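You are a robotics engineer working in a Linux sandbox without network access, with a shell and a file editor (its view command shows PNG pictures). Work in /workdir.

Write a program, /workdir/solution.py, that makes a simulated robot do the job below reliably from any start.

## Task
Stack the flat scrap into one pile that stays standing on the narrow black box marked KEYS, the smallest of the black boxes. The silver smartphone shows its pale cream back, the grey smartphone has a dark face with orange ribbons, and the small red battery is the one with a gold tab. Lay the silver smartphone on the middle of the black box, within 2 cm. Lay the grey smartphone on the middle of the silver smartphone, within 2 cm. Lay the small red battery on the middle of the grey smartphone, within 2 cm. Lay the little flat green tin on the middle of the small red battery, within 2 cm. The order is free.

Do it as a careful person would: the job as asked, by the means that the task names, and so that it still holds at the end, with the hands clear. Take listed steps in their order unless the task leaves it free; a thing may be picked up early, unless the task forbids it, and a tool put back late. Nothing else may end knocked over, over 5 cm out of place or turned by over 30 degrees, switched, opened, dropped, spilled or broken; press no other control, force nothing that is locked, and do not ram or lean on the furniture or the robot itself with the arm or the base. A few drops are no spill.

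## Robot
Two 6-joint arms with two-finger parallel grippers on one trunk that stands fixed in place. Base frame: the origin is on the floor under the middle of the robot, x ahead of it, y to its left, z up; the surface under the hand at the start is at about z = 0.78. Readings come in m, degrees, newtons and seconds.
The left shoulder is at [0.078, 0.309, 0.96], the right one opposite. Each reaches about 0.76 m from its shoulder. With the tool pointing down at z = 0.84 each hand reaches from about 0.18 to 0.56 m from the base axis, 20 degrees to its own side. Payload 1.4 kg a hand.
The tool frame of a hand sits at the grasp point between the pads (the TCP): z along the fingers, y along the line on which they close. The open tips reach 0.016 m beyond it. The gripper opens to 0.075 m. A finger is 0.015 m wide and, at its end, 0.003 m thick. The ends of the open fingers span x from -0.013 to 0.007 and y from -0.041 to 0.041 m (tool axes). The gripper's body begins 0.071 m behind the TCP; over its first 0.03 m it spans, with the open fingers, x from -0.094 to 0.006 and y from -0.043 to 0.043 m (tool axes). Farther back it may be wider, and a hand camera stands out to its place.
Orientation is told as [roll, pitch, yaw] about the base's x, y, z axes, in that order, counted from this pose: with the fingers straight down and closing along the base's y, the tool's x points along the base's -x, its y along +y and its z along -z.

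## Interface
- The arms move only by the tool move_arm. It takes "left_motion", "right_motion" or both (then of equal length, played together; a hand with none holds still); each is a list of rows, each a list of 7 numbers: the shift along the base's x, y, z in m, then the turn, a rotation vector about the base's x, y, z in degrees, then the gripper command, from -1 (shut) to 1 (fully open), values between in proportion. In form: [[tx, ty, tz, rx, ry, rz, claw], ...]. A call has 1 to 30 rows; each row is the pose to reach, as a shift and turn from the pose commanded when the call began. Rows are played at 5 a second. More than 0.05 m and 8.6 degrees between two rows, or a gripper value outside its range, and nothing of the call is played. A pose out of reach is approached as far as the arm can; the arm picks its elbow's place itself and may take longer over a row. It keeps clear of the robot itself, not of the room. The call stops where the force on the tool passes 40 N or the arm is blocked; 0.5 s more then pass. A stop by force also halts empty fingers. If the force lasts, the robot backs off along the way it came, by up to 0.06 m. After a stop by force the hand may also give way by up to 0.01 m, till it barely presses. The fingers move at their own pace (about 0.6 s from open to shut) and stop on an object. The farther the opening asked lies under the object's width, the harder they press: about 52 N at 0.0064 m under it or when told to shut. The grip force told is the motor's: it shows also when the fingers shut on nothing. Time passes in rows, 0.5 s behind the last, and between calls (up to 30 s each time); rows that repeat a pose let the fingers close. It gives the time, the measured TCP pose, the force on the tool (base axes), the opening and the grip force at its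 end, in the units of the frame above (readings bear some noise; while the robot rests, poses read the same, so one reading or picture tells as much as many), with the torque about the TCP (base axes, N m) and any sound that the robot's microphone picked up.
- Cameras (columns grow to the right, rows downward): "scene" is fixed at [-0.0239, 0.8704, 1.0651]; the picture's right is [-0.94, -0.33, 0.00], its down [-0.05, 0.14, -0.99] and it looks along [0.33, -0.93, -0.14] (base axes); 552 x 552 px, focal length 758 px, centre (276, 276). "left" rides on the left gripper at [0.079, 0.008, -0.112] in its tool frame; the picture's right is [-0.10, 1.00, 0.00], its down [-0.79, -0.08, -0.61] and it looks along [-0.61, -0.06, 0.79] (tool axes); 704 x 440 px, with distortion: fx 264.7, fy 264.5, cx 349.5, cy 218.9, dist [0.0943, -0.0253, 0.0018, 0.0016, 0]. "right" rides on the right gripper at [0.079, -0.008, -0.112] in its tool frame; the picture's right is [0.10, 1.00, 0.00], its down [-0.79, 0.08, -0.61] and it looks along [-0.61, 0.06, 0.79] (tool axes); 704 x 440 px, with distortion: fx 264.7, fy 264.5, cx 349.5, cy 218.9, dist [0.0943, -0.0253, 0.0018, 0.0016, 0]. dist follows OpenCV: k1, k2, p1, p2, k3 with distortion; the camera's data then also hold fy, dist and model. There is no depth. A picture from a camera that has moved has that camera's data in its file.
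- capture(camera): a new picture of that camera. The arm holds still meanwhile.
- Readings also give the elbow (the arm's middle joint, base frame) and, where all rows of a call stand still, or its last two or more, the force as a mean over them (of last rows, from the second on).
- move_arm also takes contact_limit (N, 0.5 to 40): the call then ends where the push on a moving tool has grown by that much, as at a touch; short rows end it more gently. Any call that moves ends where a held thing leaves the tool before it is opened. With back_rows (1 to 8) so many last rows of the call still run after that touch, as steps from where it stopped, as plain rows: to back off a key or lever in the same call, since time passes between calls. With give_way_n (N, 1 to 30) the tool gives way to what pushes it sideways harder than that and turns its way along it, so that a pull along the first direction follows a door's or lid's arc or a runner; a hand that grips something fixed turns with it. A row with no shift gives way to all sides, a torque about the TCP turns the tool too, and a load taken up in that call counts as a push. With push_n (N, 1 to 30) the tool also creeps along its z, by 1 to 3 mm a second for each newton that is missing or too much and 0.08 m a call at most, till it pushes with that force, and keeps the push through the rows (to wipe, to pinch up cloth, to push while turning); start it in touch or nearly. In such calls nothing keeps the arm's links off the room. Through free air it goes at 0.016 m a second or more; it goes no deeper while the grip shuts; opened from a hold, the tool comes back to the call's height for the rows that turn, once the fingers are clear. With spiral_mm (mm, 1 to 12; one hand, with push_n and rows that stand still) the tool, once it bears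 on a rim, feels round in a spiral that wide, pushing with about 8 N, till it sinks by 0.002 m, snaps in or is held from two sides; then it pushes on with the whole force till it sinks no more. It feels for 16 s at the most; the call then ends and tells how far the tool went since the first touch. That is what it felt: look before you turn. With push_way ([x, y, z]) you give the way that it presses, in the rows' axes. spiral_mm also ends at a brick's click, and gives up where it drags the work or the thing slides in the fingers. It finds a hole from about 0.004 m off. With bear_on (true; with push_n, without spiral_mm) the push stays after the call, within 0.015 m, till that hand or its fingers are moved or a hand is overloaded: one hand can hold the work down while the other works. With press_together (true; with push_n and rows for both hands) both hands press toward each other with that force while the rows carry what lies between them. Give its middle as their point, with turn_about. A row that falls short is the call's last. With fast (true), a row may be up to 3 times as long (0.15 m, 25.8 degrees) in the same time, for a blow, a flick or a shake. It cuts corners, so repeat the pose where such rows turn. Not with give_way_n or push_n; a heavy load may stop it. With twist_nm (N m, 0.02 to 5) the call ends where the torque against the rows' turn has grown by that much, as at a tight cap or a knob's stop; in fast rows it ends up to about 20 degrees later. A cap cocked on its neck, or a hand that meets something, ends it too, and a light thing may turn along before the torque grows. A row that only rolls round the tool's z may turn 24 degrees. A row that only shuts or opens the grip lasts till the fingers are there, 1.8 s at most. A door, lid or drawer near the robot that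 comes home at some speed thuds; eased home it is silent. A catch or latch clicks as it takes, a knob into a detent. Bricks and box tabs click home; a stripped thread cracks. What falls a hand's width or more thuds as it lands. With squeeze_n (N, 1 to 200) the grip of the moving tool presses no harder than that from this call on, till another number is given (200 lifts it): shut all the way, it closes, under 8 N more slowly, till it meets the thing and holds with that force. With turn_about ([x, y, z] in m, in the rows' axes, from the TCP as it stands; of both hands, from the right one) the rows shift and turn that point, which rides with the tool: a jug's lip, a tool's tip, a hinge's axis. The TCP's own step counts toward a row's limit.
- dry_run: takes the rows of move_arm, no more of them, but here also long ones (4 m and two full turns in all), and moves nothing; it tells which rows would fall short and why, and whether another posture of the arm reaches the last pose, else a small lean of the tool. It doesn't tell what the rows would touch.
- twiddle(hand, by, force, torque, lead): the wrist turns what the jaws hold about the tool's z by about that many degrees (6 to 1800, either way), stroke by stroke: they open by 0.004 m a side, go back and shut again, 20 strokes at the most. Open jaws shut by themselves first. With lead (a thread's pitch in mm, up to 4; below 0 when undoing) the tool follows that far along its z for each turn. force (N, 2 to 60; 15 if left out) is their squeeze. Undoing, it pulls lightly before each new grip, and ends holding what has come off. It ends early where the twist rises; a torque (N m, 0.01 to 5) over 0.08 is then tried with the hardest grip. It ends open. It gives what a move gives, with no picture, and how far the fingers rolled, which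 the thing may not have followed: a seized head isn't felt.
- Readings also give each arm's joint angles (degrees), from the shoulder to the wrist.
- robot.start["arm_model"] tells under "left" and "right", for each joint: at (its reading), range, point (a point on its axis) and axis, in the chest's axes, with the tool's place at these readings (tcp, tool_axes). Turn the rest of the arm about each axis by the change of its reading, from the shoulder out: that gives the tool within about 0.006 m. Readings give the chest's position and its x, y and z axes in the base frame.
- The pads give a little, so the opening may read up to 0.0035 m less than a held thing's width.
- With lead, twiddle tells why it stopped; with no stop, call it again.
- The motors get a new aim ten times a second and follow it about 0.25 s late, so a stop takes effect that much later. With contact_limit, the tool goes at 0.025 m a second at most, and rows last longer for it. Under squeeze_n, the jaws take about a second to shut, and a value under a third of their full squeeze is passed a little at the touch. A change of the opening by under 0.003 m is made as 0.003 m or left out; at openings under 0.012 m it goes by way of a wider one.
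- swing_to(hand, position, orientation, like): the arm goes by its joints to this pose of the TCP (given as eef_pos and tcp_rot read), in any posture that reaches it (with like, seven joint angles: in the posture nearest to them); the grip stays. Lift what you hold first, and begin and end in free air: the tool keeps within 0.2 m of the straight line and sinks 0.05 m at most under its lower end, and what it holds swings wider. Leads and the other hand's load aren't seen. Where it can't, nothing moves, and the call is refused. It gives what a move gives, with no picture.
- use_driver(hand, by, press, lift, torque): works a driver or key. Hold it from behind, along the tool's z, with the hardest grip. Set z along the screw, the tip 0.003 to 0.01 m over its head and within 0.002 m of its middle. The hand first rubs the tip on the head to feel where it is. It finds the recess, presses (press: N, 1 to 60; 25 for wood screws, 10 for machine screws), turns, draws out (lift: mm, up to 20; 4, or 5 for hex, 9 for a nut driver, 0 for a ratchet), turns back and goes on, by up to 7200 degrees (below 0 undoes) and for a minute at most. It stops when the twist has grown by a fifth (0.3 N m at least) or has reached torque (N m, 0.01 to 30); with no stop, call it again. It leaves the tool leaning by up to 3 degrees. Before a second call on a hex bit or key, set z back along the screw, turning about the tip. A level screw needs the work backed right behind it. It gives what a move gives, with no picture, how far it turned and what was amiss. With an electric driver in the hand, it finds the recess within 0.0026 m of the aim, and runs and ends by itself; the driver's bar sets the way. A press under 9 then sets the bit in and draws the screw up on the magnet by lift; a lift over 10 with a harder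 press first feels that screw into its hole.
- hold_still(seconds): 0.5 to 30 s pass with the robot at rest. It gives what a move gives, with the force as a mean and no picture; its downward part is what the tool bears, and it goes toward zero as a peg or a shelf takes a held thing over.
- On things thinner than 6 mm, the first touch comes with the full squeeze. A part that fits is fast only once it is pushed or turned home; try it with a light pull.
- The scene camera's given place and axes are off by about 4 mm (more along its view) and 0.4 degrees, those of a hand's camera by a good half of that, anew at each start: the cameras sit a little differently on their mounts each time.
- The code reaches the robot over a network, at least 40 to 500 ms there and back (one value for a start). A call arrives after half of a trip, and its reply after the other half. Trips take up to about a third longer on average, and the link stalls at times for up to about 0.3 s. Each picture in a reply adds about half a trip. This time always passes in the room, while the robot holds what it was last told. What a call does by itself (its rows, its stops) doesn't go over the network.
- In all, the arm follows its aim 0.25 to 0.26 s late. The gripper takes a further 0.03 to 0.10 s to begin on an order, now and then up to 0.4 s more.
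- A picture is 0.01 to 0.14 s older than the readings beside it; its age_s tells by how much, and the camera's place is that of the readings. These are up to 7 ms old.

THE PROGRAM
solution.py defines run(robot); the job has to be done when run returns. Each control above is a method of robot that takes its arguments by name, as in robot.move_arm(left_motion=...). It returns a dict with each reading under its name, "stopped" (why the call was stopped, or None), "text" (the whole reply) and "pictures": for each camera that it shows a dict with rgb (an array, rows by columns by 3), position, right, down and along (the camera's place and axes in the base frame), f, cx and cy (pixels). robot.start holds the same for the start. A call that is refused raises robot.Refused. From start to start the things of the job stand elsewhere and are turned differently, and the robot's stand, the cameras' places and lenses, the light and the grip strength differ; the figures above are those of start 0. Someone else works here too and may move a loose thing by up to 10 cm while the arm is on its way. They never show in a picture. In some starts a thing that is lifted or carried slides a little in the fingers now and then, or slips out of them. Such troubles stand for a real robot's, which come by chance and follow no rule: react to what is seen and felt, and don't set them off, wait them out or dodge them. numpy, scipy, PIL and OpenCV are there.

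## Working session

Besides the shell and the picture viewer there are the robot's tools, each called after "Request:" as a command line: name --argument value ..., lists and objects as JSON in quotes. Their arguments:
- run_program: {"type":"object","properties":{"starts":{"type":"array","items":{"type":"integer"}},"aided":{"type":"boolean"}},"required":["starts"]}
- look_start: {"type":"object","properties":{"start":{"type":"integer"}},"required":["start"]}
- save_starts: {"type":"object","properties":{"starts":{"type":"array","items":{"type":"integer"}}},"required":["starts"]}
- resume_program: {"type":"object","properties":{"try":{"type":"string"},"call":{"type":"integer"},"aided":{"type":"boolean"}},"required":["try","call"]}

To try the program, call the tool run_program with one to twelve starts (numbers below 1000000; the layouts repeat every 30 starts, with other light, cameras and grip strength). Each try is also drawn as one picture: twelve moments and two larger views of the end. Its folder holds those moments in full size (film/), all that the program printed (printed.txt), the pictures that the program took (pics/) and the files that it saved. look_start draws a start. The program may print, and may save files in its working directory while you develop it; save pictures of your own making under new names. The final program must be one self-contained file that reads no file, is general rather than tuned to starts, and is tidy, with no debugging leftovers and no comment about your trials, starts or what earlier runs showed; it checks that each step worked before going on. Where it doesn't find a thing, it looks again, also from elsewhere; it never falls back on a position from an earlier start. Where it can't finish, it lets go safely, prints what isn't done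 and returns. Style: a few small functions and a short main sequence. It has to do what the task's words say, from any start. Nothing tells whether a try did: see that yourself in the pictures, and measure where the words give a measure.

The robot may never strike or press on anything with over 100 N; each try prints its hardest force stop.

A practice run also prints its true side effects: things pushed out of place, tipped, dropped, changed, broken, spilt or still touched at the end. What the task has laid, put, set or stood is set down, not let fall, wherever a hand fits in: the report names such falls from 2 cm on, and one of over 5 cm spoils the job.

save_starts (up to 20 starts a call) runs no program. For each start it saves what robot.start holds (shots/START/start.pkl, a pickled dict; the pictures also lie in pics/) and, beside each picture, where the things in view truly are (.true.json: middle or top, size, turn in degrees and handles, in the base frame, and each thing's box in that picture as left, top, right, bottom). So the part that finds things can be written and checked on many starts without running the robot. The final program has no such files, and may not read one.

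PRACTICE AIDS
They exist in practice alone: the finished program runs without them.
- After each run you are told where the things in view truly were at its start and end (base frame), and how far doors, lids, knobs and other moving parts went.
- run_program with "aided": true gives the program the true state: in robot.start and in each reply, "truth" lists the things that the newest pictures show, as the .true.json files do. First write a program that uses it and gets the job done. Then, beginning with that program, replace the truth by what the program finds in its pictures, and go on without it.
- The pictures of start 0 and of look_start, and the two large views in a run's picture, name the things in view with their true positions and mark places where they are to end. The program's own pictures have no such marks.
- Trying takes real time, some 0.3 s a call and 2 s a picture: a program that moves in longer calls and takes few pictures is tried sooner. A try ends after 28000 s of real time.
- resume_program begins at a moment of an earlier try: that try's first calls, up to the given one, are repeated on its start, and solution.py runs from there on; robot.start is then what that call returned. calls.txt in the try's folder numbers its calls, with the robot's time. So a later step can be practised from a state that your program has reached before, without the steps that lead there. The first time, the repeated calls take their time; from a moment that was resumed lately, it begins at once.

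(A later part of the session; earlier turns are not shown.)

View /workdir/viz/s9b.png

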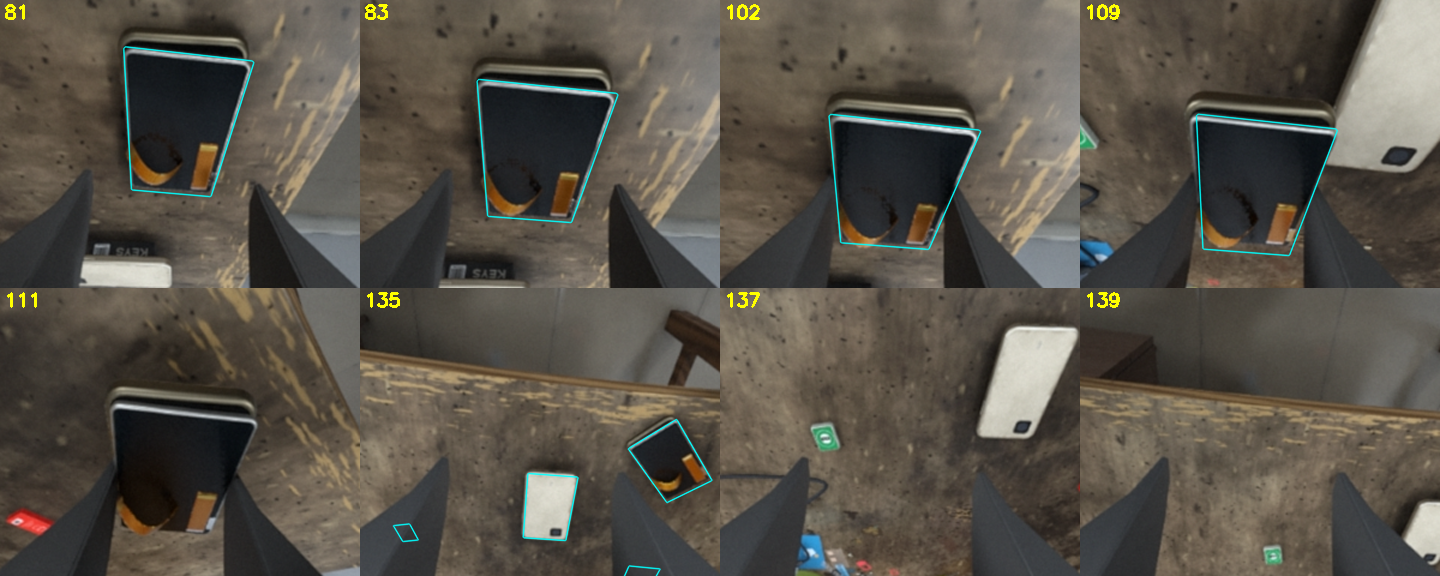

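```bash
cd /workdir && ls && wc -l main.py tail.py && sed -n 1,420p main.py
```

```text
arch.py
crop.py
crops.py
crops2.py
det.py
fing.py
kin.py
lg.sh
loc.py
main.py
main_v1.py
pics
plantest.py
prep.py
runs
shots
solution.py
start0
summ.py
tail.py
viz
vw.py
  825 main.py
   66 tail.py
  891 total
"""Stacks two phones, a battery and a tin on the narrow black box.

The arms' readings are off by degrees, so every hand picture is located against the wood grain of
the bench, and the things are found in it by fitting small painted models of them.
Poses are 4 x 4 matrices in the base frame; a thing's pose is that of the middle of its top face.
"""
import contextlib
import functools
import itertools
from dataclasses import dataclass, replace
from operator import itemgetter

import cv2
import numpy as np
from scipy.optimize import least_squares
from scipy.spatial.transform import Rotation

BENCH = 0.78
PILE = ["box", "silver phone", "grey phone", "battery", "tin"]
SIZE = {"box": (0.056, 0.024, 0.020), "silver phone": (0.094, 0.052, 0.008),
        "grey phone": (0.090, 0.050, 0.0105), "battery": (0.044, 0.024, 0.005), "tin": (0.029, 0.021, 0.006)}
BELOW = dict(zip(PILE[1:], PILE))
SHIFT = {"battery": (0.013, -0.003)}  # off the middle, clear of the grey phone's arched ribbon
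LEEWAY = {"silver phone": 0.007, "grey phone": 0.008, "battery": 0.0175, "tin": 0.008}  # from the middle
SEEN, PLAIN = 0.5, 0.68  # likeness from which a model counts as seen, and as beyond doubt


class Setback(Exception):
    """A step did not go as planned."""


# ---------------------------------------------------------------- geometry

def frame(position, turn=np.eye(3)):
    pose = np.eye(4)
    pose[:3, :3], pose[:3, 3] = turn, position
    return pose


def level(x, y, z, yaw=0):
    return frame([x, y, z], Rotation.from_euler("z", yaw, degrees=True).as_matrix())


def apply(pose, points):
    return points @ pose[:3, :3].T + pose[:3, 3]


def nudge(pose, step):
    """The pose shifted by step[:3] and turned by the rotation vector step[3:]."""
    return frame(pose[:3, 3] + step[:3], Rotation.from_rotvec(step[3:]).as_matrix() @ pose[:3, :3])


def offset(pose, origin):
    """The step that nudges origin to pose."""
    turn = Rotation.from_matrix(pose[:3, :3] @ origin[:3, :3].T)
    return np.r_[pose[:3, 3] - origin[:3, 3], turn.as_rotvec()]


def raised(pose, height):
    return level(0, 0, height) @ pose


def apart(a, b):
    return np.linalg.norm(a[:2, 3] - b[:2, 3])


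def differ(a, b):
    step = offset(a, b)
    return np.linalg.norm(step[:3]) > 0.008 or np.linalg.norm(step[3:]) > 0.15


def mesh(xs, ys, z):
    return np.dstack(np.meshgrid(xs, ys, [z], indexing="ij")).astype(np.float32)


inv, first_item = np.linalg.inv, itemgetter(0)


# ---------------------------------------------------------------- the hand's shape

DOWN = np.diag([-1.0, 1.0, -1.0])
WIDE = 0.075
TIP = np.array([0.007, 0, 0.016])
FINGER = [(0.016, -0.004, 0.003), (-0.004, -0.024, 0.005), (-0.022, -0.044, 0.009),
          (-0.042, -0.094, 0.022), (-0.071, -0.094, 0.024)]  # z, x of the back edge, thickness


def hand_pose(position, yaw=0, lean=0, roll=0):
    return frame(position, Rotation.from_euler("ZYX", [yaw, -lean, roll], degrees=True).as_matrix() @ DOWN)


def finger_points(opening, side):
    zs = np.linspace(FINGER[-1][0], FINGER[0][0], 23)
    z, back, thick = np.array(FINGER[::-1]).T
    return np.array([(x, side * (opening / 2 + y), h)
                     for h in zs for x in np.linspace(TIP[0], np.interp(h, z, back), 7)
                     for y in (0, np.interp(h, z, thick))])


@functools.cache
def hand_points(opening):
    camera = np.array(list(itertools.product((0.06, 0.105), (-0.025, 0.025), (-0.135, -0.095))))
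    return np.vstack([finger_points(opening, -1), finger_points(opening, 1), camera])


def tip_height(hand):
    return apply(hand, TIP)[2] - BENCH


# ---------------------------------------------------------------- locating the pictures

SIFT = cv2.SIFT_create(2500, contrastThreshold=0.02, enable_precise_upscale=True)
MAP = mesh(np.arange(0.15, 0.75, 0.001), np.arange(-0.55, 0.5, 0.001), BENCH)


def masked_blur(image, mask, sigma):
    return cv2.GaussianBlur(image * mask, None, sigma) / np.maximum(cv2.GaussianBlur(mask, None, sigma), 1e-3)


class View:
    """A hand picture, the pose it was taken from, and the part of it that the hand leaves free."""

    def __init__(self, picture, arm):
        self.picture = picture
        axes = Rotation.from_matrix(np.array([picture[k] for k in ("right", "down", "along")]).T)
        self.read = frame(picture["position"], axes.as_matrix())
        self.mount = inv(self.read) @ arm.read_pose() @ frame(arm.mount_error)
        self.pose = arm.pose() @ inv(self.mount)
        self.free = np.zeros(picture["rgb"].shape[:2], np.uint8)
        self.free[:int(picture["cy"] + 0.25 * picture["fy"])] = 1
        for side in (-1, 1):
            finger = finger_points(arm.gap(), side)
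            for part in (finger[finger[:, 2] > -0.025], finger[finger[:, 2] < -0.02]):
                self.hide(apply(self.hand(), part))
        self.find_grain()

    def hand(self):
        return self.pose @ self.mount

    def project(self, points):
        p = self.picture
        x, y, z = np.moveaxis(apply(inv(self.pose).astype(np.float32), points.astype(np.float32)), -1, 0)
        x, y = x / np.maximum(z, 1e-3), y / np.maximum(z, 1e-3)
        k1, k2, p1, p2 = map(float, p["dist"][:4])
        r2 = np.minimum(x * x + y * y, 2.6)
        bend = 1 + r2 * (k1 + k2 * r2) + 2 * p1 * y + 2 * p2 * x
        return np.stack([(x * bend + p2 * r2) * p["f"] + p["cx"], (y * bend + p1 * r2) * p["fy"] + p["cy"]], -1)

    def hide(self, points):
        hull = cv2.convexHull(self.project(points).round().astype(np.int32))
        cv2.fillConvexPoly(self.free, hull, 0)
        cv2.polylines(self.free, [hull], True, 0, 9)

    def sample(self, points):
        """The colours seen at a grid of points, and which of the points are in free view."""
        pixels = self.project(points).astype(np.float32)
        return (cv2.remap(self.picture["rgb"], pixels, None, cv2.INTER_LINEAR),
                cv2.remap(self.free, pixels, None, cv2.INTER_NEAREST) > 0)

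    def find_grain(self):
        rgb, seen = self.sample(MAP)
        grey = np.log(cv2.cvtColor(rgb, cv2.COLOR_RGB2GRAY).astype(np.float32) + 8)
        grain = (grey - masked_blur(grey, seen.astype(np.float32), 8)) * seen
        grain = np.clip(128 + 400 * grain, 0, 255).astype(np.uint8)
        spots = SIFT.detect(grain, cv2.erode(seen.astype(np.uint8), np.ones((7, 7), np.uint8)))
        spots = list({spot.pt: spot for spot in spots}.values())
        for spot in spots:
            spot.angle = 0
        spots, self.marks = SIFT.compute(grain, spots)
        places = np.array([(spot.pt[1], spot.pt[0], 0) for spot in spots]).reshape(-1, 3) * 0.001 + MAP[0, 0]
        self.rays = apply(inv(self.pose), places)


def on_bench(camera, rays):
    ways = rays @ camera[:3, :3].T
    return camera[:2, 3] + ways[:, :2] * (BENCH - camera[2, 3]) / ways[:, 2:]


def shared_rays(a, b):
    """The rays of two views that meet the same specks of the bench, or None."""
    if min(len(a.rays), len(b.rays)) < 12:
        return None
    pairs = [p for p, q in cv2.BFMatcher().knnMatch(a.marks, b.marks, 2) if p.distance < 0.8 * q.distance]
    rays_a, rays_b = a.rays[[p.queryIdx for p in pairs]], b.rays[[p.trainIdx for p in pairs]]
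    at_a, at_b = on_bench(a.pose, rays_a), on_bench(b.pose, rays_b)
    near = np.flatnonzero(np.linalg.norm(at_a - at_b, axis=1) < 0.09)
    if len(near) < 12:
        return None
    good = near[cv2.findHomography(at_a[near], at_b[near], cv2.RANSAC, 0.0015)[1].ravel() > 0]
    return (rays_a[good], rays_b[good]) if len(good) >= 12 else None


def align(views, fixed=()):
    """Corrects the views' poses till all agree on the bench. Returns the specks that they share."""
    every = [*views, *fixed]
    links = [(i, j, rays) for i in range(len(views)) for j in range(i + 1, len(every))
             if (rays := shared_rays(every[i], every[j]))]
    if not links:
        return np.zeros((0, 2))
    doubt = np.tile([0.004] * 3 + [0.07] * 3, len(views))

    def misfit(steps):
        poses = [nudge(v.read, s) for v, s in zip(views, steps.reshape(-1, 6))] + [v.pose for v in fixed]
        gaps = [(on_bench(poses[i], a) - on_bench(poses[j], b)) / (poses[i][2, 3] + poses[j][2, 3] - 2 * BENCH)
                for i, j, (a, b) in links]
        return np.r_[steps / doubt, np.vstack(gaps).ravel() / 0.0015]

    first = np.concatenate([offset(v.pose, v.read) for v in views])
    steps = first + least_squares(lambda more: misfit(first + more), 0 * first, loss="soft_l1", x_scale=doubt,
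                                  max_nfev=30).x
    for view, step in zip(views, steps.reshape(-1, 6)):
        view.pose = nudge(view.read, step)
    return np.vstack([on_bench(every[i].pose, a) for i, _, (a, _) in links])


# ---------------------------------------------------------------- the things' looks (millimetres)

def outline(length, width, radius, at=(0, 0, 0)):
    angles = np.radians([quarter * 90 + a for quarter in range(4) for a in (0, 30, 60, 90)])
    corners = np.repeat([(1, 1), (-1, 1), (-1, -1), (1, -1)], 4, axis=0) * [length / 2 - radius, width / 2 - radius]
    return np.c_[corners + radius * np.c_[np.cos(angles), np.sin(angles)], np.zeros(16)] + at


def slab(top, depth, colour, side_colour):
    foot = top - [0, 0, depth]
    return [(side_colour, np.array([foot[i - 1], foot[i], top[i], top[i - 1]])) for i in range(16)] + [(colour, top)]


def side_labels(colour, x0, x1, y, z0, z1):
    label = np.array([[x0, -y, z0], [x1, -y, z0], [x1, -y, z1], [x0, -y, z1]], float)
    return [(colour, label), (colour, label * [-1, -1, 1])]


def ribbon(colour, line, width):
    half = np.array([width / 2, 0, 0])
    strips = [np.array([a - half, a + half, b + half, b - half]) for a, b in zip(line, line[1:])]
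    return [(colour, face) for strip in strips for face in (strip, strip[::-1])]


WOOD, ORANGE = (95, 80, 65), (190, 115, 30)
ARCH = np.linspace([-19, -3, 0], [-10, 25, 0], 9) + np.outer(np.sin(np.linspace(0, np.pi, 9)), [0, 0, 13])
FACES = {
    "box": slab(outline(56, 24, 0), 20, (62, 64, 70), (26, 27, 30))
    + [((140, 140, 140), outline(18, 5, 0, (-5, 6.5, 0))), ((90, 91, 95), outline(36, 9, 0, (-3, -2.5, 0)))]
    + side_labels((65, 65, 65), -22, 6, 12, -14, -6) + side_labels((110, 110, 115), 12, 24, 12, -16, -4),
    "silver phone": slab(outline(94, 52, 7), 8, (215, 200, 178), (130, 115, 95))
    + [((45, 45, 48), outline(14, 14, 3, (35, 13.5, 0)))],
    "grey phone": slab(outline(90, 50, 6, (2, 0, -3.5)), 7, (80, 75, 68), (70, 62, 50))
    + slab(outline(85, 49, 3), 3.5, (140, 140, 140), (110, 110, 110))
    + [((25, 28, 34), outline(82.5, 46.5, 2)), (ORANGE, outline(39, 9.6, 0, (-20.5, -16.4, 0)))]
    + ribbon(ORANGE, ARCH, 8.5),
    "battery": slab(outline(44, 24, 0.5), 5, (230, 60, 52), (185, 35, 30))
    + [((215, 190, 190), outline(5.6, 11.5, 0, (16, 4.3, 0))), ((240, 190, 185), outline(4, 16, 0, (-15.7, 0, 0)))],
    "tin": slab(outline(29.5, 21.5, 2.5), 6, (190, 200, 195), (160, 160, 155))
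    + [((50, 155, 95), outline(27.5, 19.5, 1.5)), ((190, 205, 200), outline(10, 10, 5))],
}


def paint(faces, eye, half):
    """A model as it shows from the eye on the plane of its top, and the area that it covers there."""
    rgb = np.full((6 * half[0] + 3, 6 * half[1] + 3, 3), WOOD, np.uint8)
    area = np.zeros(rgb.shape[:2], np.uint8)
    for colour, face in faces:
        flat = eye[:2] + (face[:, :2] - eye[:2]) * eye[2] / (eye[2] - face[:, 2:])
        if cv2.contourArea(flat.astype(np.float32), True) > 0:
            corners = [((flat + half)[:, ::-1] * 3 + 1).round().astype(np.int32)]
            cv2.fillPoly(rgb, corners, colour)
            cv2.fillPoly(area, corners, 1)
    area = cv2.dilate(area[1::3, 1::3], cv2.getStructuringElement(cv2.MORPH_ELLIPSE, (11, 11)))
    return cv2.resize(rgb, area.shape[::-1], interpolation=cv2.INTER_AREA), area > 0


def contrast(rgb, seen, fine, coarse):
    """Local differences of brightness and hue, which outlast a change of light."""
    mix = np.float32([[1 / 3, 1 / 3, 1 / 3], [1.5, -1.5, 0], [1, 1, -2]])
    tones = cv2.transform(cv2.log(rgb.astype(np.float32) + 20), mix)
    mask = np.dstack([seen] * 3).astype(np.float32)
    return np.tanh((masked_blur(tones, mask, fine) - masked_blur(tones, mask, coarse)) / 0.25) * mask


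def unit(values):
    return values.ravel() / (np.linalg.norm(values) + 1e-6)


# ---------------------------------------------------------------- finding the things

LYING, PINCHED, LOOSE = (0, 1, 5), (0, 2, 4), range(6)  # the ways in which a fit may move a model


def fit_once(views, name, pose, ways, blur):
    half = (np.array(SIZE[name][:2]) * 500 + SIZE[name][2] * 1000 + 10).astype(int)
    grid = mesh(np.arange(-half[0], half[0] + 1), np.arange(-half[1], half[1] + 1), 0) / 1000
    steps = np.diag([0.0004] * 3 + [0.015] * 3)[list(ways)]
    parts, wanted = [], []
    for view in views:
        rgb, area = paint(FACES[name], apply(inv(pose), view.pose[:3, 3]) * 1000, half)
        seen = view.sample(apply(pose, grid))[1]
        if (seen & area).sum() > 0.5 * area.sum():
            parts.append((view, seen, seen & area))
            wanted.append(unit(contrast(rgb, seen, *blur)[seen & area]))
    if not parts:
        return 0, pose
    wanted = np.concatenate(wanted)

    def shown(step):
        points = apply(pose @ nudge(np.eye(4), step), grid)
        return np.concatenate([unit(contrast(v.sample(points)[0], seen, *blur)[used]) for v, seen, used in parts])

    for _ in range(5):
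        now = shown(np.zeros(6))
        likeness = now @ wanted / len(parts)
        slopes = np.array([shown(step) - shown(-step) for step in steps]).T / 2
        change = np.clip(np.linalg.lstsq(slopes, wanted / max(likeness, 0.5) - now, rcond=None)[0], -5, 5)
        pose = pose @ nudge(np.eye(4), change @ steps)
        if abs(change).max() < 0.2:
            break
    return likeness, pose


def fit(views, name, pose, ways=LYING):
    """How well a thing's model matches near this pose at best, and where."""
    for blur in (2, 7), (1, 4), (1, 4):
        likeness, pose = fit_once(views, name, pose, ways, blur)
    return likeness, pose


def guesses(views, name, z):
    """The likeliest few poses of a thing whose top is at this height."""
    grid = mesh(np.arange(0.2, 0.69, 0.002), np.arange(-0.42, 0.42, 0.002), z)
    total, weights = np.zeros(grid.shape, np.float32), np.full(grid.shape[:2], 1e-6, np.float32)
    for view in views:
        rgb, seen = view.sample(grid)
        weight = seen / np.linalg.norm(grid - view.pose[:3, 3], axis=2) ** 6
        total += contrast(rgb, seen, 0.8, 3) * weight[..., None]
        weights += weight
    top = total / weights[..., None]
    half = np.full(2, 2 * int(np.hypot(*SIZE[name][:2]) * 250 + 4))
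    scores = []
    for yaw in range(0, 360, 10):
        turned = [(colour, apply(level(0, 0, 0, yaw), face)) for colour, face in FACES[name]]
        rgb, area = paint(turned, np.array([0, 0, 1e4]), half)
        model, area = (contrast(rgb, np.ones_like(area), 1.6, 6) * area[..., None])[::2, ::2], area[::2, ::2]
        match = sum(cv2.filter2D(top[..., c], -1, model[..., c]) for c in range(3))
        energy = cv2.filter2D((top ** 2).sum(2) + 0.02, -1, area.astype(np.float32))
        scores.append(match / np.linalg.norm(model) / np.sqrt(energy))
    scores = np.array(scores)
    for _ in range(4):
        k, i, j = np.unravel_index(scores.argmax(), scores.shape)
        scores[np.arange(k - 3, k + 4) % 36, max(i - 5, 0):i + 6, max(j - 5, 0):j + 6] = 0
        yield level(*grid[i, j], 10 * k)


def better(old, new, margin):
    return new if new[0] > old[0] + margin else old


def locate(views, name, last, heights):
    """A thing's pose, near its last one or else anywhere at these heights; None if it isn't seen."""
    best = (0, None) if last is None else fit(views, name, last)
    if best[0] < PLAIN:
        fits = (fit(views, name, guess) for z in heights for guess in guesses(views, name, z))
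        best = better(best, max(fits, key=first_item), 0.03)
    if 0.3 < best[0] < PLAIN and len(views) > 1:
        best = better(best, fit(views, name, best[1], LOOSE), 0.1)
    return best[1] if best[0] > SEEN else None


# ---------------------------------------------------------------- the arms

class Arm:
    """One arm, commanded in true poses: it keeps the error of its readings as last seen."""

    def __init__(self, robot, name, side):
        self.robot, self.name, self.side = robot, name, side
        self.base = np.array([0.06, 0.3 * side, 0.96])
        self.reply = robot.start
        self.error, self.mount_error = np.zeros(6), np.zeros(3)
        self.opening = WIDE

    def read_pose(self):
        roll, pitch, yaw = self.reply[self.name + "_tcp_rot"]
        return hand_pose(self.reply[self.name + "_eef_pos"], yaw, -pitch, roll)

    def pose(self):
        return nudge(self.read_pose(), self.error)

    def gap(self):
        return self.reply[self.name + "_opening"]

    def view(self):
        return View(self.robot.capture(camera=self.name)["pictures"][self.name], self)

    def correct(self, shift):
        """Takes note that the fingers lie this far from where the hand's camera puts them."""
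        self.mount_error += shift @ self.pose()[:3, :3]
        self.error[:3] += shift

    def strain(self, pose):
        """How near a pose is to the end of the arm's reach; beyond 1 it is too near."""
        pose = nudge(pose, -self.error)
        wrist = apply(pose, np.array([-0.044, 0, -0.166])) - self.base
        radius = np.linalg.norm(wrist[:2])
        out = wrist[:2] / radius
        pitch = np.arctan2(pose[2, 2], pose[:2, 2] @ out)
        r, z = radius - 0.02 - 0.074 * np.cos(pitch), wrist[2] - 0.074 * np.sin(pitch)
        stretch = np.hypot(r, z) / 0.516
        bend = np.degrees(np.arctan2(z, r) - np.arccos(min(stretch, 1)) - pitch)
        twist = np.degrees(np.arccos(np.clip(pose[:3, 0] @ np.r_[out * np.sin(pitch), -np.cos(pitch)], -1, 1)))
        return max((stretch - 0.88) / 0.105, (bend - 80) / 19, (twist - 100) / 12, 0)

    def within_reach(self, pose):
        """The pose, drawn in toward the arm's base as far as the reach needs."""
        inward = unit(self.base[:2] - pose[:2, 3])
        nearer = (level(*(inward * d), 0) @ pose for d in np.arange(0, 0.2, 0.002))
        return next((p for p in nearer if self.strain(p) <= 1), pose)

    def play(self, poses):
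        """Plays poses as steps from where the hand is now."""
        origin = self.pose()
        for first in range(0, len(poses), 25):
```

```bash
cd /workdir && sed -n 420,830p main.py
```

```text
        for first in range(0, len(poses), 25):
            part = poses[first:first + 25]
            steps = [offset(pose, origin) for pose in part]
            rows = [[*s[:3], *np.degrees(s[3:]), 2 * self.opening / WIDE - 1] for s in steps]
            try:
                self.reply = self.robot.move_arm(**{self.name + "_motion": rows})
            except self.robot.Refused as refusal:
                raise Setback(f"a move was refused: {refusal}")
            if self.reply["stopped"]:
                raise Setback(f"the {self.name} arm stopped: {self.reply['stopped']}")
            if self.opening == 0 and self.gap() < 0.01:
                raise Setback(f"the {self.name} hand is empty")
            origin = part[-1]

    def move(self, goal, pace):
        """Moves along a straight line, which is bent inward where it leaves the reach."""
        ends = [np.r_[p[:3, 3], Rotation.from_matrix(p[:3, :3] @ DOWN).as_euler("ZYX", degrees=True) * [1, -1, 1]]
                for p in (self.pose(), goal)]
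        way = ends[1] - ends[0]
        count = int(max(np.linalg.norm(way[:3]) / pace, np.abs(way[3:]).sum() / 7)) + 1
        line = [self.within_reach(hand_pose(p[:3], *p[3:])) for p in np.linspace(*ends, count + 1)[1:]]
        self.play(line + line[-1:])

    def settle(self, goal):
        """Moves to a pose and takes up what the soft joints leave over."""
        goal = self.within_reach(goal)
        for _ in range(4):
            self.move(goal, 0.012)
            rest = offset(goal, self.pose())
            if np.linalg.norm(rest[:3]) < 0.0015 and np.linalg.norm(rest[3:]) < 0.012:
                break

    def travel(self, goal, height, opening=None):
        """Goes up and over the goal, with the finger tips at least this high above the bench."""
        def aloft(pose):
            return raised(pose, max(0, height - tip_height(pose)))

        start = aloft(self.pose())
        for _ in range(3):
            if start[2, 3] - self.pose()[2, 3] > 0.005:
                self.move(start, 0.015)
        self.opening = opening or self.opening
        if goal is not None:
            self.move(aloft(goal), 0.03)

    def lower(self, goal, depth):
        """Sinks to this pose and up to depth beyond. If it comes to bear on something, it eases off and says so."""
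        push = 0
        while (height := self.pose()[2, 3] - goal[2, 3]) > -depth:
            if push >= np.clip(0.004 + 2 * height, 0.004, 0.02):
                self.play([raised(self.pose(), push)] * 2)
                return True
            step = np.clip(height / 2.5, 0.002, 0.006)
            self.play([raised(goal, height - step) if height > 0.004 else raised(self.pose(), -step)] * 2)
            push = push + step if self.pose()[2, 3] - goal[2, 3] > height - 0.3 * step else 0
        return False

    def lift(self, height):
        """Rises in steps so short that the joints' friction can't draw the hand sideways."""
        start = self.pose()
        for _ in range(20):
            risen = self.pose()[2, 3] - start[2, 3]
            if risen >= height:
                break
            self.play([raised(start, risen + np.clip(height, 0.0012, 0.004))] * 2)

    def set_opening(self, opening):
        self.opening = opening
        self.play([self.pose()] * 6)

    def park(self):
        rest = hand_pose([0.28, 0.42 * self.side, 0.98])
        if apart(self.pose(), rest) > 0.05:
            self.travel(rest, 0.1)


# ---------------------------------------------------------------- planning

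@dataclass
class Grip:
    name: str
    arm: Arm
    pose: np.ndarray  # of the hand, in the thing's frame
    width: float
    opening: float
    cost: float


def grips(name, arms):
    """The ways to pinch a thing at its middle, with the finger tips level with its underside."""
    length, width, depth = SIZE[name]
    turns = range(0, 360, 90 if length < 0.06 else 180)
    for arm, turn, lean, play in itertools.product(arms, turns, (0, 10, 20, 30), (0.022, 0.012)):
        hand = hand_pose([0, 0, 0], 0, lean)
        pose = level(0, 0, -depth, turn) @ frame([-0.005, 0, 0] - apply(hand, TIP)) @ hand
        across = length if turn % 180 else width
        yield Grip(name, arm, pose, across, across + play, lean / 20 + turn % 180 / 180 + 1.5 * (play < 0.02))


def blocks(things, but):
    """The other things as upright blocks: pose of the top, and half length and width."""
    for name, pose in things.items():
        if name != but:
            yield pose, np.array(SIZE[name][:2]) / 2
            if name == "grey phone":
                yield pose @ level(-0.0145, 0.011, 0.014, -18), np.array([0.004, 0.015])


def clearance(things, name, points):
    """How far points in a thing's frame keep from whatever stands higher than its underside."""
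    pose = things[name]
    gaps = [np.linalg.norm(np.maximum(np.c_[abs(p[:, :2]) - half, p[:, 2]], 0), axis=1).min()
            for top, half in blocks(things, name) if top[2, 3] > pose[2, 3] - SIZE[name][2] + 0.003
            for p in [apply(inv(top) @ pose, points)]]
    return min(gaps, default=1)


def grip_cost(things, grip):
    """How awkward a grip is where its thing lies: infinite if the hand doesn't reach or fit."""
    strain = grip.arm.strain(raised(things[grip.name] @ grip.pose, 0.015))
    if strain > 1:
        return np.inf
    room = clearance(things, grip.name, apply(grip.pose, hand_points(grip.opening)))
    return np.inf if room < 0.002 else grip.cost + 3 * strain ** 2 + 500 * max(0.008 - room, 0)


def piled(things):
    """The names of the things that lie on the pile as they should, from the box up."""
    names = [name for name in PILE[:1] if name in things]
    for name, below in BELOW.items():
        if name not in things or below not in names:
            break
        x, y, z = (inv(things[below]) @ things[name])[:3, 3]
        if np.hypot(x, y) < LEEWAY[name] and abs(z - SIZE[name][2]) < 0.004 and things[name][2, 2] > 0.99:
            names.append(name)
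    return names


def pile_goal(things, name, turn):
    return things[BELOW[name]] @ level(*SHIFT.get(name, (0, 0)), SIZE[name][2], turn)


def hems_in(things, name, ways):
    """Whether a pile that goes on from this thing would leave no room to take one of the later things."""
    for later in PILE[PILE.index(name) + 1:]:
        if later in things and apart(things[later], things[name]) < 0.13:
            if all(grip_cost(things, grip) == np.inf for grip in ways[later]):
                return True
        things = things | {later: pile_goal(things, later, 0)}
    return False


def pile_goals(things, name, ways):
    """The poses that a thing can have on the pile, each with a cost that favours lying in line."""
    length, width, depth = SIZE[name]
    underside = mesh(np.linspace(-length, length, 13) / 2, np.linspace(-width, width, 9) / 2, -depth).reshape(-1, 3)
    for turn in range(0, 360, 15):
        after = things | {name: pile_goal(things, name, turn)}
        if clearance(after, name, underside) > 0.002 and not hems_in(after, name, ways):
            yield 2 * abs(np.sin(np.radians(turn))), after[name]


def free_spots(things, name, front):
    """Poses on the open bench, clear of the other things and the pile, each with a cost that favours the middle."""
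    def radius(n):
        return np.hypot(*SIZE["silver phone" if n == "box" else n][:2]) / 2

    spots = [level(front + x, y, BENCH + SIZE[name][2])
             for x in np.arange(0.015 + radius(name), 0.27 - radius(name), 0.02) for y in np.arange(-0.3, 0.25, 0.02)]
    spots = [spot for spot in spots
             if all(apart(spot, pose) > radius(name) + radius(n) + 0.01 for n, pose in things.items() if n != name)]
    spots = sorted(((10 * apart(spot, level(0.3, 0, 0)), spot) for spot in spots), key=first_item)
    return [(cost, spot @ level(0, 0, 0, turn)) for cost, spot in spots[:40:2] for turn in range(0, 360, 45)]


def cheapest(options):
    """The option of least finite cost, or None."""
    return min((option for option in options if option[0] < np.inf), key=first_item, default=None)


def deliveries(things, ways, goals):
    """For each of the grips that can lay its thing at one of the goals: the cost, the grip and that goal."""
    goals = list(goals)
    best = (cheapest((cost + grip_cost(things | {grip.name: goal}, grip), grip, goal) for cost, goal in goals)
            for grip in ways)
    return [option for option in best if option]


def best_move(things, options):
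    return cheapest((cost + grip_cost(things, grip), grip, goal) for cost, grip, goal in options)


def plan(things, name, ways, front):
    """The grip and goal of the next move: a thing to the pile, else to a spot on the way, else a neighbour aside."""
    def takeable(n):
        return [grip for grip in ways[n] if grip_cost(things, grip) < np.inf]

    def crowding(n):
        return min(apart(things[n], things[name]), apart(things[n], things["box"]))

    onward = deliveries(things, ways[name], pile_goals(things, name, ways))
    move = best_move(things, onward)
    if not move and onward:
        spots = [(cost + then[0], spot) for cost, spot in free_spots(things, name, front)
                 if (then := best_move(things | {name: spot}, onward))]
        move = best_move(things, deliveries(things, takeable(name), spots))
    for other in sorted((n for n in PILE[PILE.index(name) + 1:] if n in things), key=crowding):
        if not move and crowding(other) < 0.13:
            move = best_move(things, deliveries(things, takeable(other), free_spots(things, other, front)))
    if not move:
        raise Setback(f"no way to move the {name}")
    return move[1:]


# ---------------------------------------------------------------- the job

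class Job:
    def __init__(self, robot):
        self.arms = [Arm(robot, "right", -1), Arm(robot, "left", 1)]
        self.map, self.front = [], None
        self.ways = {name: list(grips(name, self.arms)) for name in PILE[1:]}
        self.things, self.held = {}, None

    def look(self, arm):
        view = arm.view()
        if len(align([view], self.map)):
            arm.error = offset(view.hand(), arm.read_pose())
        return view

    def survey(self, shift):
        """Looks over the bench with both hands' cameras, from places moved by shift, and finds the things."""
        views, readings = [], []
        self.arms[1].park()
        for arm in self.arms:
            for x, y, z, lean in (0.32, 0.05, 0.97, 0), (0.44, 0.13, 0.96, 10), (0.30, 0.24, 0.98, 0):
                arm.travel(hand_pose([x + shift[0], (y + shift[1]) * arm.side, z], 0, lean), 0.1, WIDE)
                views.append(arm.view())
                readings.append(arm.read_pose())
            arm.park()
        specks = align(views, self.map)
        if len(specks) < 200:
            raise Setback("the bench isn't seen")
        if not self.map:
            self.map, self.front = views, np.percentile(specks[:, 0], 0.3)
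        for arm, view, reading in zip(self.arms, views[::3], readings[::3]):
            arm.error = offset(view.hand(), reading)
        self.things = self.find_all(views)

    def find_all(self, views):
        found = {}
        for count, name in reversed(list(enumerate(PILE, 1))):
            last = self.things.get(name)
            if last is not None and any(apart(p, last) < 0.04 and p[2, 3] > last[2, 3] + 0.003 for p in found.values()):
                likeness, pose = fit(views, name, last)
                found[name] = pose if likeness > 0.6 else last
                continue
            heights = {BENCH + SIZE[name][2], BENCH + sum(SIZE[n][2] for n in PILE[:count])}
            if (pose := locate(views, name, last, heights)) is not None:
                found[name] = pose
        return found

    def confirm(self, view, name):
        """Sees whether a thing is still in its place, and notes where it is now."""
        last = self.things[name]
        pose = locate([view], name, last, [last[2, 3]])
        if pose is not None:
            self.things[name] = pose
        return pose is not None and not differ(pose, last)

    def pick(self, grip):
        name, arm = grip.name, grip.arm
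        arm.travel(self.things[name] @ grip.pose, 0.075, grip.opening)
        for height in 0.035, 0.015, None:
            if not self.confirm(self.look(arm), name):
                raise Setback(f"the {name} has moved")
            if height:
                arm.settle(raised(self.things[name] @ grip.pose, height))
        self.straddle(arm, self.things[name] @ grip.pose)
        self.held = grip
        arm.set_opening(0)
        likeness, pose = fit([self.look(arm)], name, self.things[name])
        if likeness < SEEN or abs(arm.gap() - grip.width + 0.001) > 0.004:
            self.let_go()
            raise Setback(f"the fingers missed the {name}")
        across = arm.pose()[:3, 1]
        arm.correct(across * (across @ (pose - arm.pose())[:3, 3]))
        self.held = replace(grip, pose=inv(pose) @ arm.pose())
        arm.lift(0.008)

    def straddle(self, arm, goal):
        """Lowers the open fingers beside a thing, till their tips are just clear of what it lies on."""
        if tip_height(goal) > 0.003:
            arm.lower(raised(goal, 0.0025), 0)
        elif not arm.lower(goal, 0.01):
            raise Setback("the fingers don't feel the bench")
        elif tip_height(arm.pose()) < 0.008:
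            arm.correct(np.array([0, 0, -tip_height(arm.pose())]))
            arm.lift(0.0008)
        if arm.pose()[2, 3] > goal[2, 3] + 0.006:
            raise Setback("something is in the fingers' way")

    def watch_hold(self):
        """Takes a picture, notes how the held thing has slid in the fingers, and masks it in that picture."""
        name, arm = self.held.name, self.held.arm
        view = self.look(arm)
        ways = PINCHED if SIZE[name][0] > 0.06 else LYING
        likeness, pose = fit([view], name, view.hand() @ inv(self.held.pose), ways)
        if likeness < SEEN:
            raise Setback(f"the {name} has slid in the fingers")
        self.held = replace(self.held, pose=inv(pose) @ view.hand())
        view.hide(apply(pose, np.vstack([face for _, face in FACES[name]]) / 1000))
        return view

    def carry(self, hand):
        tops = [top[2, 3] for top, _ in blocks(self.things, self.held.name)]
        self.held.arm.travel(hand, max(tops, default=BENCH) - BENCH + 0.02)

    def aim(self):
        """The held thing's goal on the pile, after a fresh look at the pile from beside it."""
        name, arm, support = self.held.name, self.held.arm, BELOW[self.held.name]
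        for side in 0, 1, 0, 1:
            options = deliveries(self.things, [self.held], pile_goals(self.things, name, self.ways))
            if not options:
                break
            hand, last = options[0][2] @ self.held.pose, self.things[support]
            asides = [frame(hand[:3, 3] + np.r_[way[:2], 0], hand[:3, :3])
                      for y in (-0.06, 0.06) for way in [hand[:3, :3] @ [-0.03, y, 0]]]
            self.carry(sorted(asides, key=lambda p: apart(p, frame(arm.base)))[side])
            if self.confirm(self.watch_hold(), support):
                return self.things[support] @ inv(last) @ options[0][2]
        raise Setback(f"the {support} isn't where the {name} can be laid on it")

    def place(self, goal):
        name, arm = self.held.name, self.held.arm
        self.carry(goal @ self.held.pose)
        for height in 0.02, 0.013:
            arm.settle(raised(goal @ self.held.pose, height))
            self.watch_hold()
        hand = goal @ self.held.pose
        if not arm.lower(hand, 0.005) or arm.pose()[2, 3] > hand[2, 3] + 0.007:
            raise Setback(f"the {name} doesn't come to rest at the right height")
        self.things[name] = goal
        self.let_go()
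        if not self.confirm(self.look(arm), name):
            raise Setback(f"the {name} has not stayed where it was laid")

    def let_go(self):
        arm = self.held.arm
        arm.set_opening(self.held.opening)
        self.held = None
        arm.lift(0.008)
        arm.travel(None, tip_height(arm.pose()) + 0.03)

    def put_down(self):
        """Lays whatever is still in a hand on a free spot of the bench, or else where it came from."""
        if not self.held:
            return
        name, arm = self.held.name, self.held.arm
        arm.reply = arm.robot.hold_still(seconds=1)
        if arm.gap() < 0.01:
            self.held, arm.opening = None, 0.004
            return
        spots = deliveries(self.things, [self.held], free_spots(self.things, name, self.front))
        goal = spots[0][2] if spots else self.things[name]
        self.carry(goal @ self.held.pose)
        self.look(arm)
        arm.lower(goal @ self.held.pose, 0.03)
        self.things[name] = goal
        self.let_go()

    def missing(self):
        return PILE[len(piled(self.things)):]

    def build(self):
        """Moves things till the pile is whole."""
        for _ in range(10):
            if not self.missing():
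                return
            name = self.missing()[0]
            if name not in self.things:
                raise Setback(f"the {name} isn't seen")
            grip, goal = plan(self.things, name, self.ways, self.front)
            grip.cost += 0.5  # so that a grip which keeps failing gives way to others
            for arm in self.arms:
                if arm is not grip.arm:
                    arm.park()
            self.pick(grip)
            self.place(self.aim() if goal[2, 3] > BENCH + SIZE["box"][2] else goal)


def run(robot):
    job = Job(robot)
    for shift in [(0, 0), (0, 0), (-0.03, 0.04), (0.02, -0.04)] * 4:
        try:
            job.put_down()
            job.survey(shift)
            if not job.missing():
                print("The pile stands.")
                return
            job.build()
        except Setback as setback:
            print(f"Setback: {setback}.")
    for step in job.put_down, job.put_down, *(arm.park for arm in job.arms):
        with contextlib.suppress(Setback):
            step()
    print("Not done: the pile is unchecked or lacks these things:", *job.missing(), sep="\n  ")
```

```bash
cd /workdir && cat tail.py lg.sh vw.py plantest.py && ls runs runs/009*
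```

```text
# ======== development logging ========
import pickle as _pk, time as _tm, sys as _sys, builtins as _bi
np.set_printoptions(precision=1, suppress=True, linewidth=200)
_U = np.array([1e3] * 3 + [57.3] * 3)
_S = {'n': 0, 'views': [], 'truth': {}}
_F = open('log.txt', 'w')
def _log(*a): _bi.print(*a, file=_F, flush=True)
def print(*a, **k): _bi.print(f"#{_S['n']}", *[str(x)[:110] for x in a], **k); _log('!!!', *a)
def _p6(T):
    return np.r_[T[:3, 3] * 1e3, Rotation.from_matrix(T[:3, :3]).as_euler('ZYX', degrees=True)]
def _who(k=2):
    f = _sys._getframe(k); o = []
    while f and len(o) < 3:
        if not f.f_code.co_name.startswith(('_', '<')): o.append(f.f_code.co_name)
        f = f.f_back
    return '<'.join(o)
_play = Arm.play
def _lplay(self, poses, **o):
    b = self.pose()
    try: _play(self, poses, **o)
    finally:
        _S['n'] += 1; r = self.reply
        _log(f"  #{_S['n']} t{r['clock']} {self.name[0]} {_who()} n{len(poses)} ask{offset(poses[-1], b)[:3]*1e3} got{offset(self.pose(), b)[:3]*1e3} rot{offset(self.pose(), poses[-1])[3:]*57.3} z{tip_height(self.pose())*1e3:.1f} F{r[self.name+'_wrist_force']} o{r[self.name+'_opening']} g{r[self.name+'_gripper_force']}", *[f'{k}:{v}' for k, v in r.items() if 'sound' in k or 'heard' in k], *([r['text'][:400]] if r['stopped'] else []))
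Arm.play = _lplay
_view = Arm.view
def _lview(self):
    v = _view(self); _S['n'] += 1; v.n = _S['n']; v.arm = self.name; v.free0 = v.free.copy(); v.gap = self.gap(); _S['views'].append(v); return v
Arm.view = _lview
_corr = Arm.correct
def _lcorr(self, shift):
    _corr(self, shift); _log('CORRECT', self.name, shift * 1e3, '->', self.mount_error * 1e3)
Arm.correct = _lcorr
_align = align
def align(views, fixed=()):
    b = [v.hand() for v in views]; out = _align(views, fixed)
    if len(views) == 1: _log(f"LOOK #{views[0].n} specks {len(out)} change{offset(views[0].hand(), b[0])*_U} err{offset(views[0].hand(), views[0].read @ views[0].mount)*_U} tipz {tip_height(views[0].hand())*1e3:.1f}")
    else: _log('SURVEY', len(out), 'front', np.percentile(out[:, 0], 0.3).round(3))
    return out
_fit = fit
def fit(views, name, pose, ways=LYING):
    s, T = _fit(views, name, pose, ways)
    if _sys._getframe(1).f_code.co_name != '<genexpr>':
        _log(f"  FIT {_who()} {name} s={s:.2f} own{offset(inv(pose) @ T, np.eye(4))*_U} at{_p6(T)}")
        views[0].__dict__.setdefault('fits', []).append((name, pose, T, s, _who()))
    elif s > 0.4: _log(f"    guess {name} s={s:.2f} at{_p6(T)}")
    return s, T
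_fa = Job.find_all
def _lfa(self, views):
    f = _fa(self, views)
    for n in PILE: _log('FOUND', n, _p6(f[n]) if n in f else None)
    return f
Job.find_all = _lfa
_plan = plan
def plan(things, name, *a):
    t = _tm.process_time(); g, goal = _plan(things, name, *a)
    _log('PLAN', g.name, g.arm.name, Rotation.from_matrix(g.pose[:3, :3] @ DOWN).as_euler('ZYX', degrees=True), 'open', round(g.opening, 3), 'strain', round(g.arm.strain(things[g.name] @ g.pose), 2), round(g.arm.strain(goal @ g.pose), 2), 'to', _p6(goal), 'cpu', round(_tm.process_time() - t, 1))
    if goal[2, 3] < 0.8: print('via bench:', g.name)
    return g, goal
_run = run
def run(robot):
    try: _run(robot)
    finally:
        _log('CPU', _tm.process_time(), 'calls', _S['n'], 'pictures', len(_S['views']))
        _pk.dump([{**{k: x for k, x in v.__dict__.items() if k not in ('picture', 'free', 'free0', 'marks', 'rays')}, 'picture': {**v.picture, 'rgb': cv2.imencode('.png', v.picture['rgb'])[1]}, 'free': cv2.imencode('.png', v.free0)[1]} for v in _S['views']], open('views.pkl', 'wb'))
#!/bin/bash
# lg.sh run from to : log lines between call numbers
awk -v a=$2 -v b=$3 '{ if (match($0,/#[0-9]+/)) n=substr($0,RSTART+1,RLENGTH-1)+0; if (n>=a && n<=b) print }' runs/$1/log.txt | sed -e 's/<build<run//; s/<build//; s/  */ /g; s/\[ /[/g' | cut -c1-${4:-170}
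import pickle, numpy as np, cv2, main as M
def loadviews(d):
    out=[]
    for x in pickle.load(open(d+'/views.pkl','rb')):
        v=M.View.__new__(M.View); v.__dict__.update(x)
        v.picture={**x['picture'],'rgb':cv2.imdecode(x['picture']['rgb'],1)}; v.free=cv2.imdecode(x['free'],0)
        out.append(v)
    return out
def sheet(d,ns,out,crop=(202,20,502,300),scale=1.5,cols=3,marks=False):
    V={v.n:v for v in loadviews(d)}; ims=[]
    for n in ns:
        v=V[n]; im=v.picture['rgb'][...,::-1].copy()
        x0,y0,x1,y1=crop; im=cv2.resize(im[y0:y1,x0:x1],None,fx=scale,fy=scale,interpolation=cv2.INTER_CUBIC)
        if marks:
            for name,p0,T,s,w in getattr(v,'fits',[]):
                if w.startswith('find'): continue
                l,wd,h=M.SIZE[name]
                P=v.project(M.apply(T,M.outline(l*1e3,wd*1e3,1)/1000))
                cv2.polylines(im,[((P-[x0,y0]+.5)*scale*16).astype(np.int32)],True,(255,255,0),1,cv2.LINE_AA,4)
        cv2.putText(im,str(n),(4,18),0,0.6,(0,255,255),2); ims.append(im)
    while len(ims)%cols: ims.append(ims[0]*0)
    cv2.imwrite(out,np.vstack([np.hstack(ims[i:i+cols]) for i in range(0,len(ims),cols)]))
import sys,time,pickle,numpy as np, main as M, kin
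from multiprocessing import Pool
class R: pass
NAMES={'box':'box','silver phone':'silver','grey phone':'grey','battery':'battery','tin':'tin'}
def one(s):
    r=R(); r.start={}
    job=M.Job(r); th=kin.things(s%30)
    things={n:M.level(*th[k]['centre'][:2],M.BENCH+M.SIZE[n][2],th[k]['yaw']) for n,k in NAMES.items()}
    front=things['grey phone'][0,3]-0.085
    rng=np.random.default_rng(s)
    if s>=30:
        for a in job.arms: a.error=np.r_[rng.normal(0,0.005,3),rng.normal(0,0.04,3)]
    out=[]; t=time.time()
    for _ in range(10):
        k=len(M.piled(things))
        if k==5: break
        try: g,goal=M.plan(things,M.PILE[k],job.ways,front)
        except M.Setback as e: out.append('FAIL '+str(e)); break
        e=M.Rotation.from_matrix(g.pose[:3,:3]@M.DOWN).as_euler('ZYX',degrees=True).round().astype(int)
        rel=np.degrees(M.offset(goal,things[M.BELOW[g.name]])[5])
        out.append(f"{g.name[:3]} {g.arm.name[0]} {e[0]},{-e[1]}{' narrow' if g.opening-g.width<0.02 else ''} c{M.grip_cost(things,g):.1f} "+(f"t{rel:.0f}" if goal[2,3]>0.8 else f"SPOT{goal[:2,3].round(2)}"))
        things[g.name]=goal
    return f"{s}: "+' | '.join(out)+f" {time.time()-t:.0f}s"
if __name__=='__main__':
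    with Pool(2) as p:
        for l in p.map(one,range(int(sys.argv[1]),int(sys.argv[2]))): print(l)
runs:
003_start0
004_start0
005_start1
005_start2
005_start3
006_start12
006_start13
006_start14
006_start20
006_start24
006_start27
006_start4
006_start5
006_start9
007_start0
008_start0
009_start1
009_start27
009_start3

runs/009_start1:
calls.txt
film
film.png
log.txt
pics
printed.txt
solution.py
views.pkl

runs/009_start27:
calls.txt
film
film.png
log.txt
pics
printed.txt
solution.py
views.pkl

runs/009_start3:
calls.txt
film
film.png
log.txt
pics
printed.txt
solution.py
views.pkl
```

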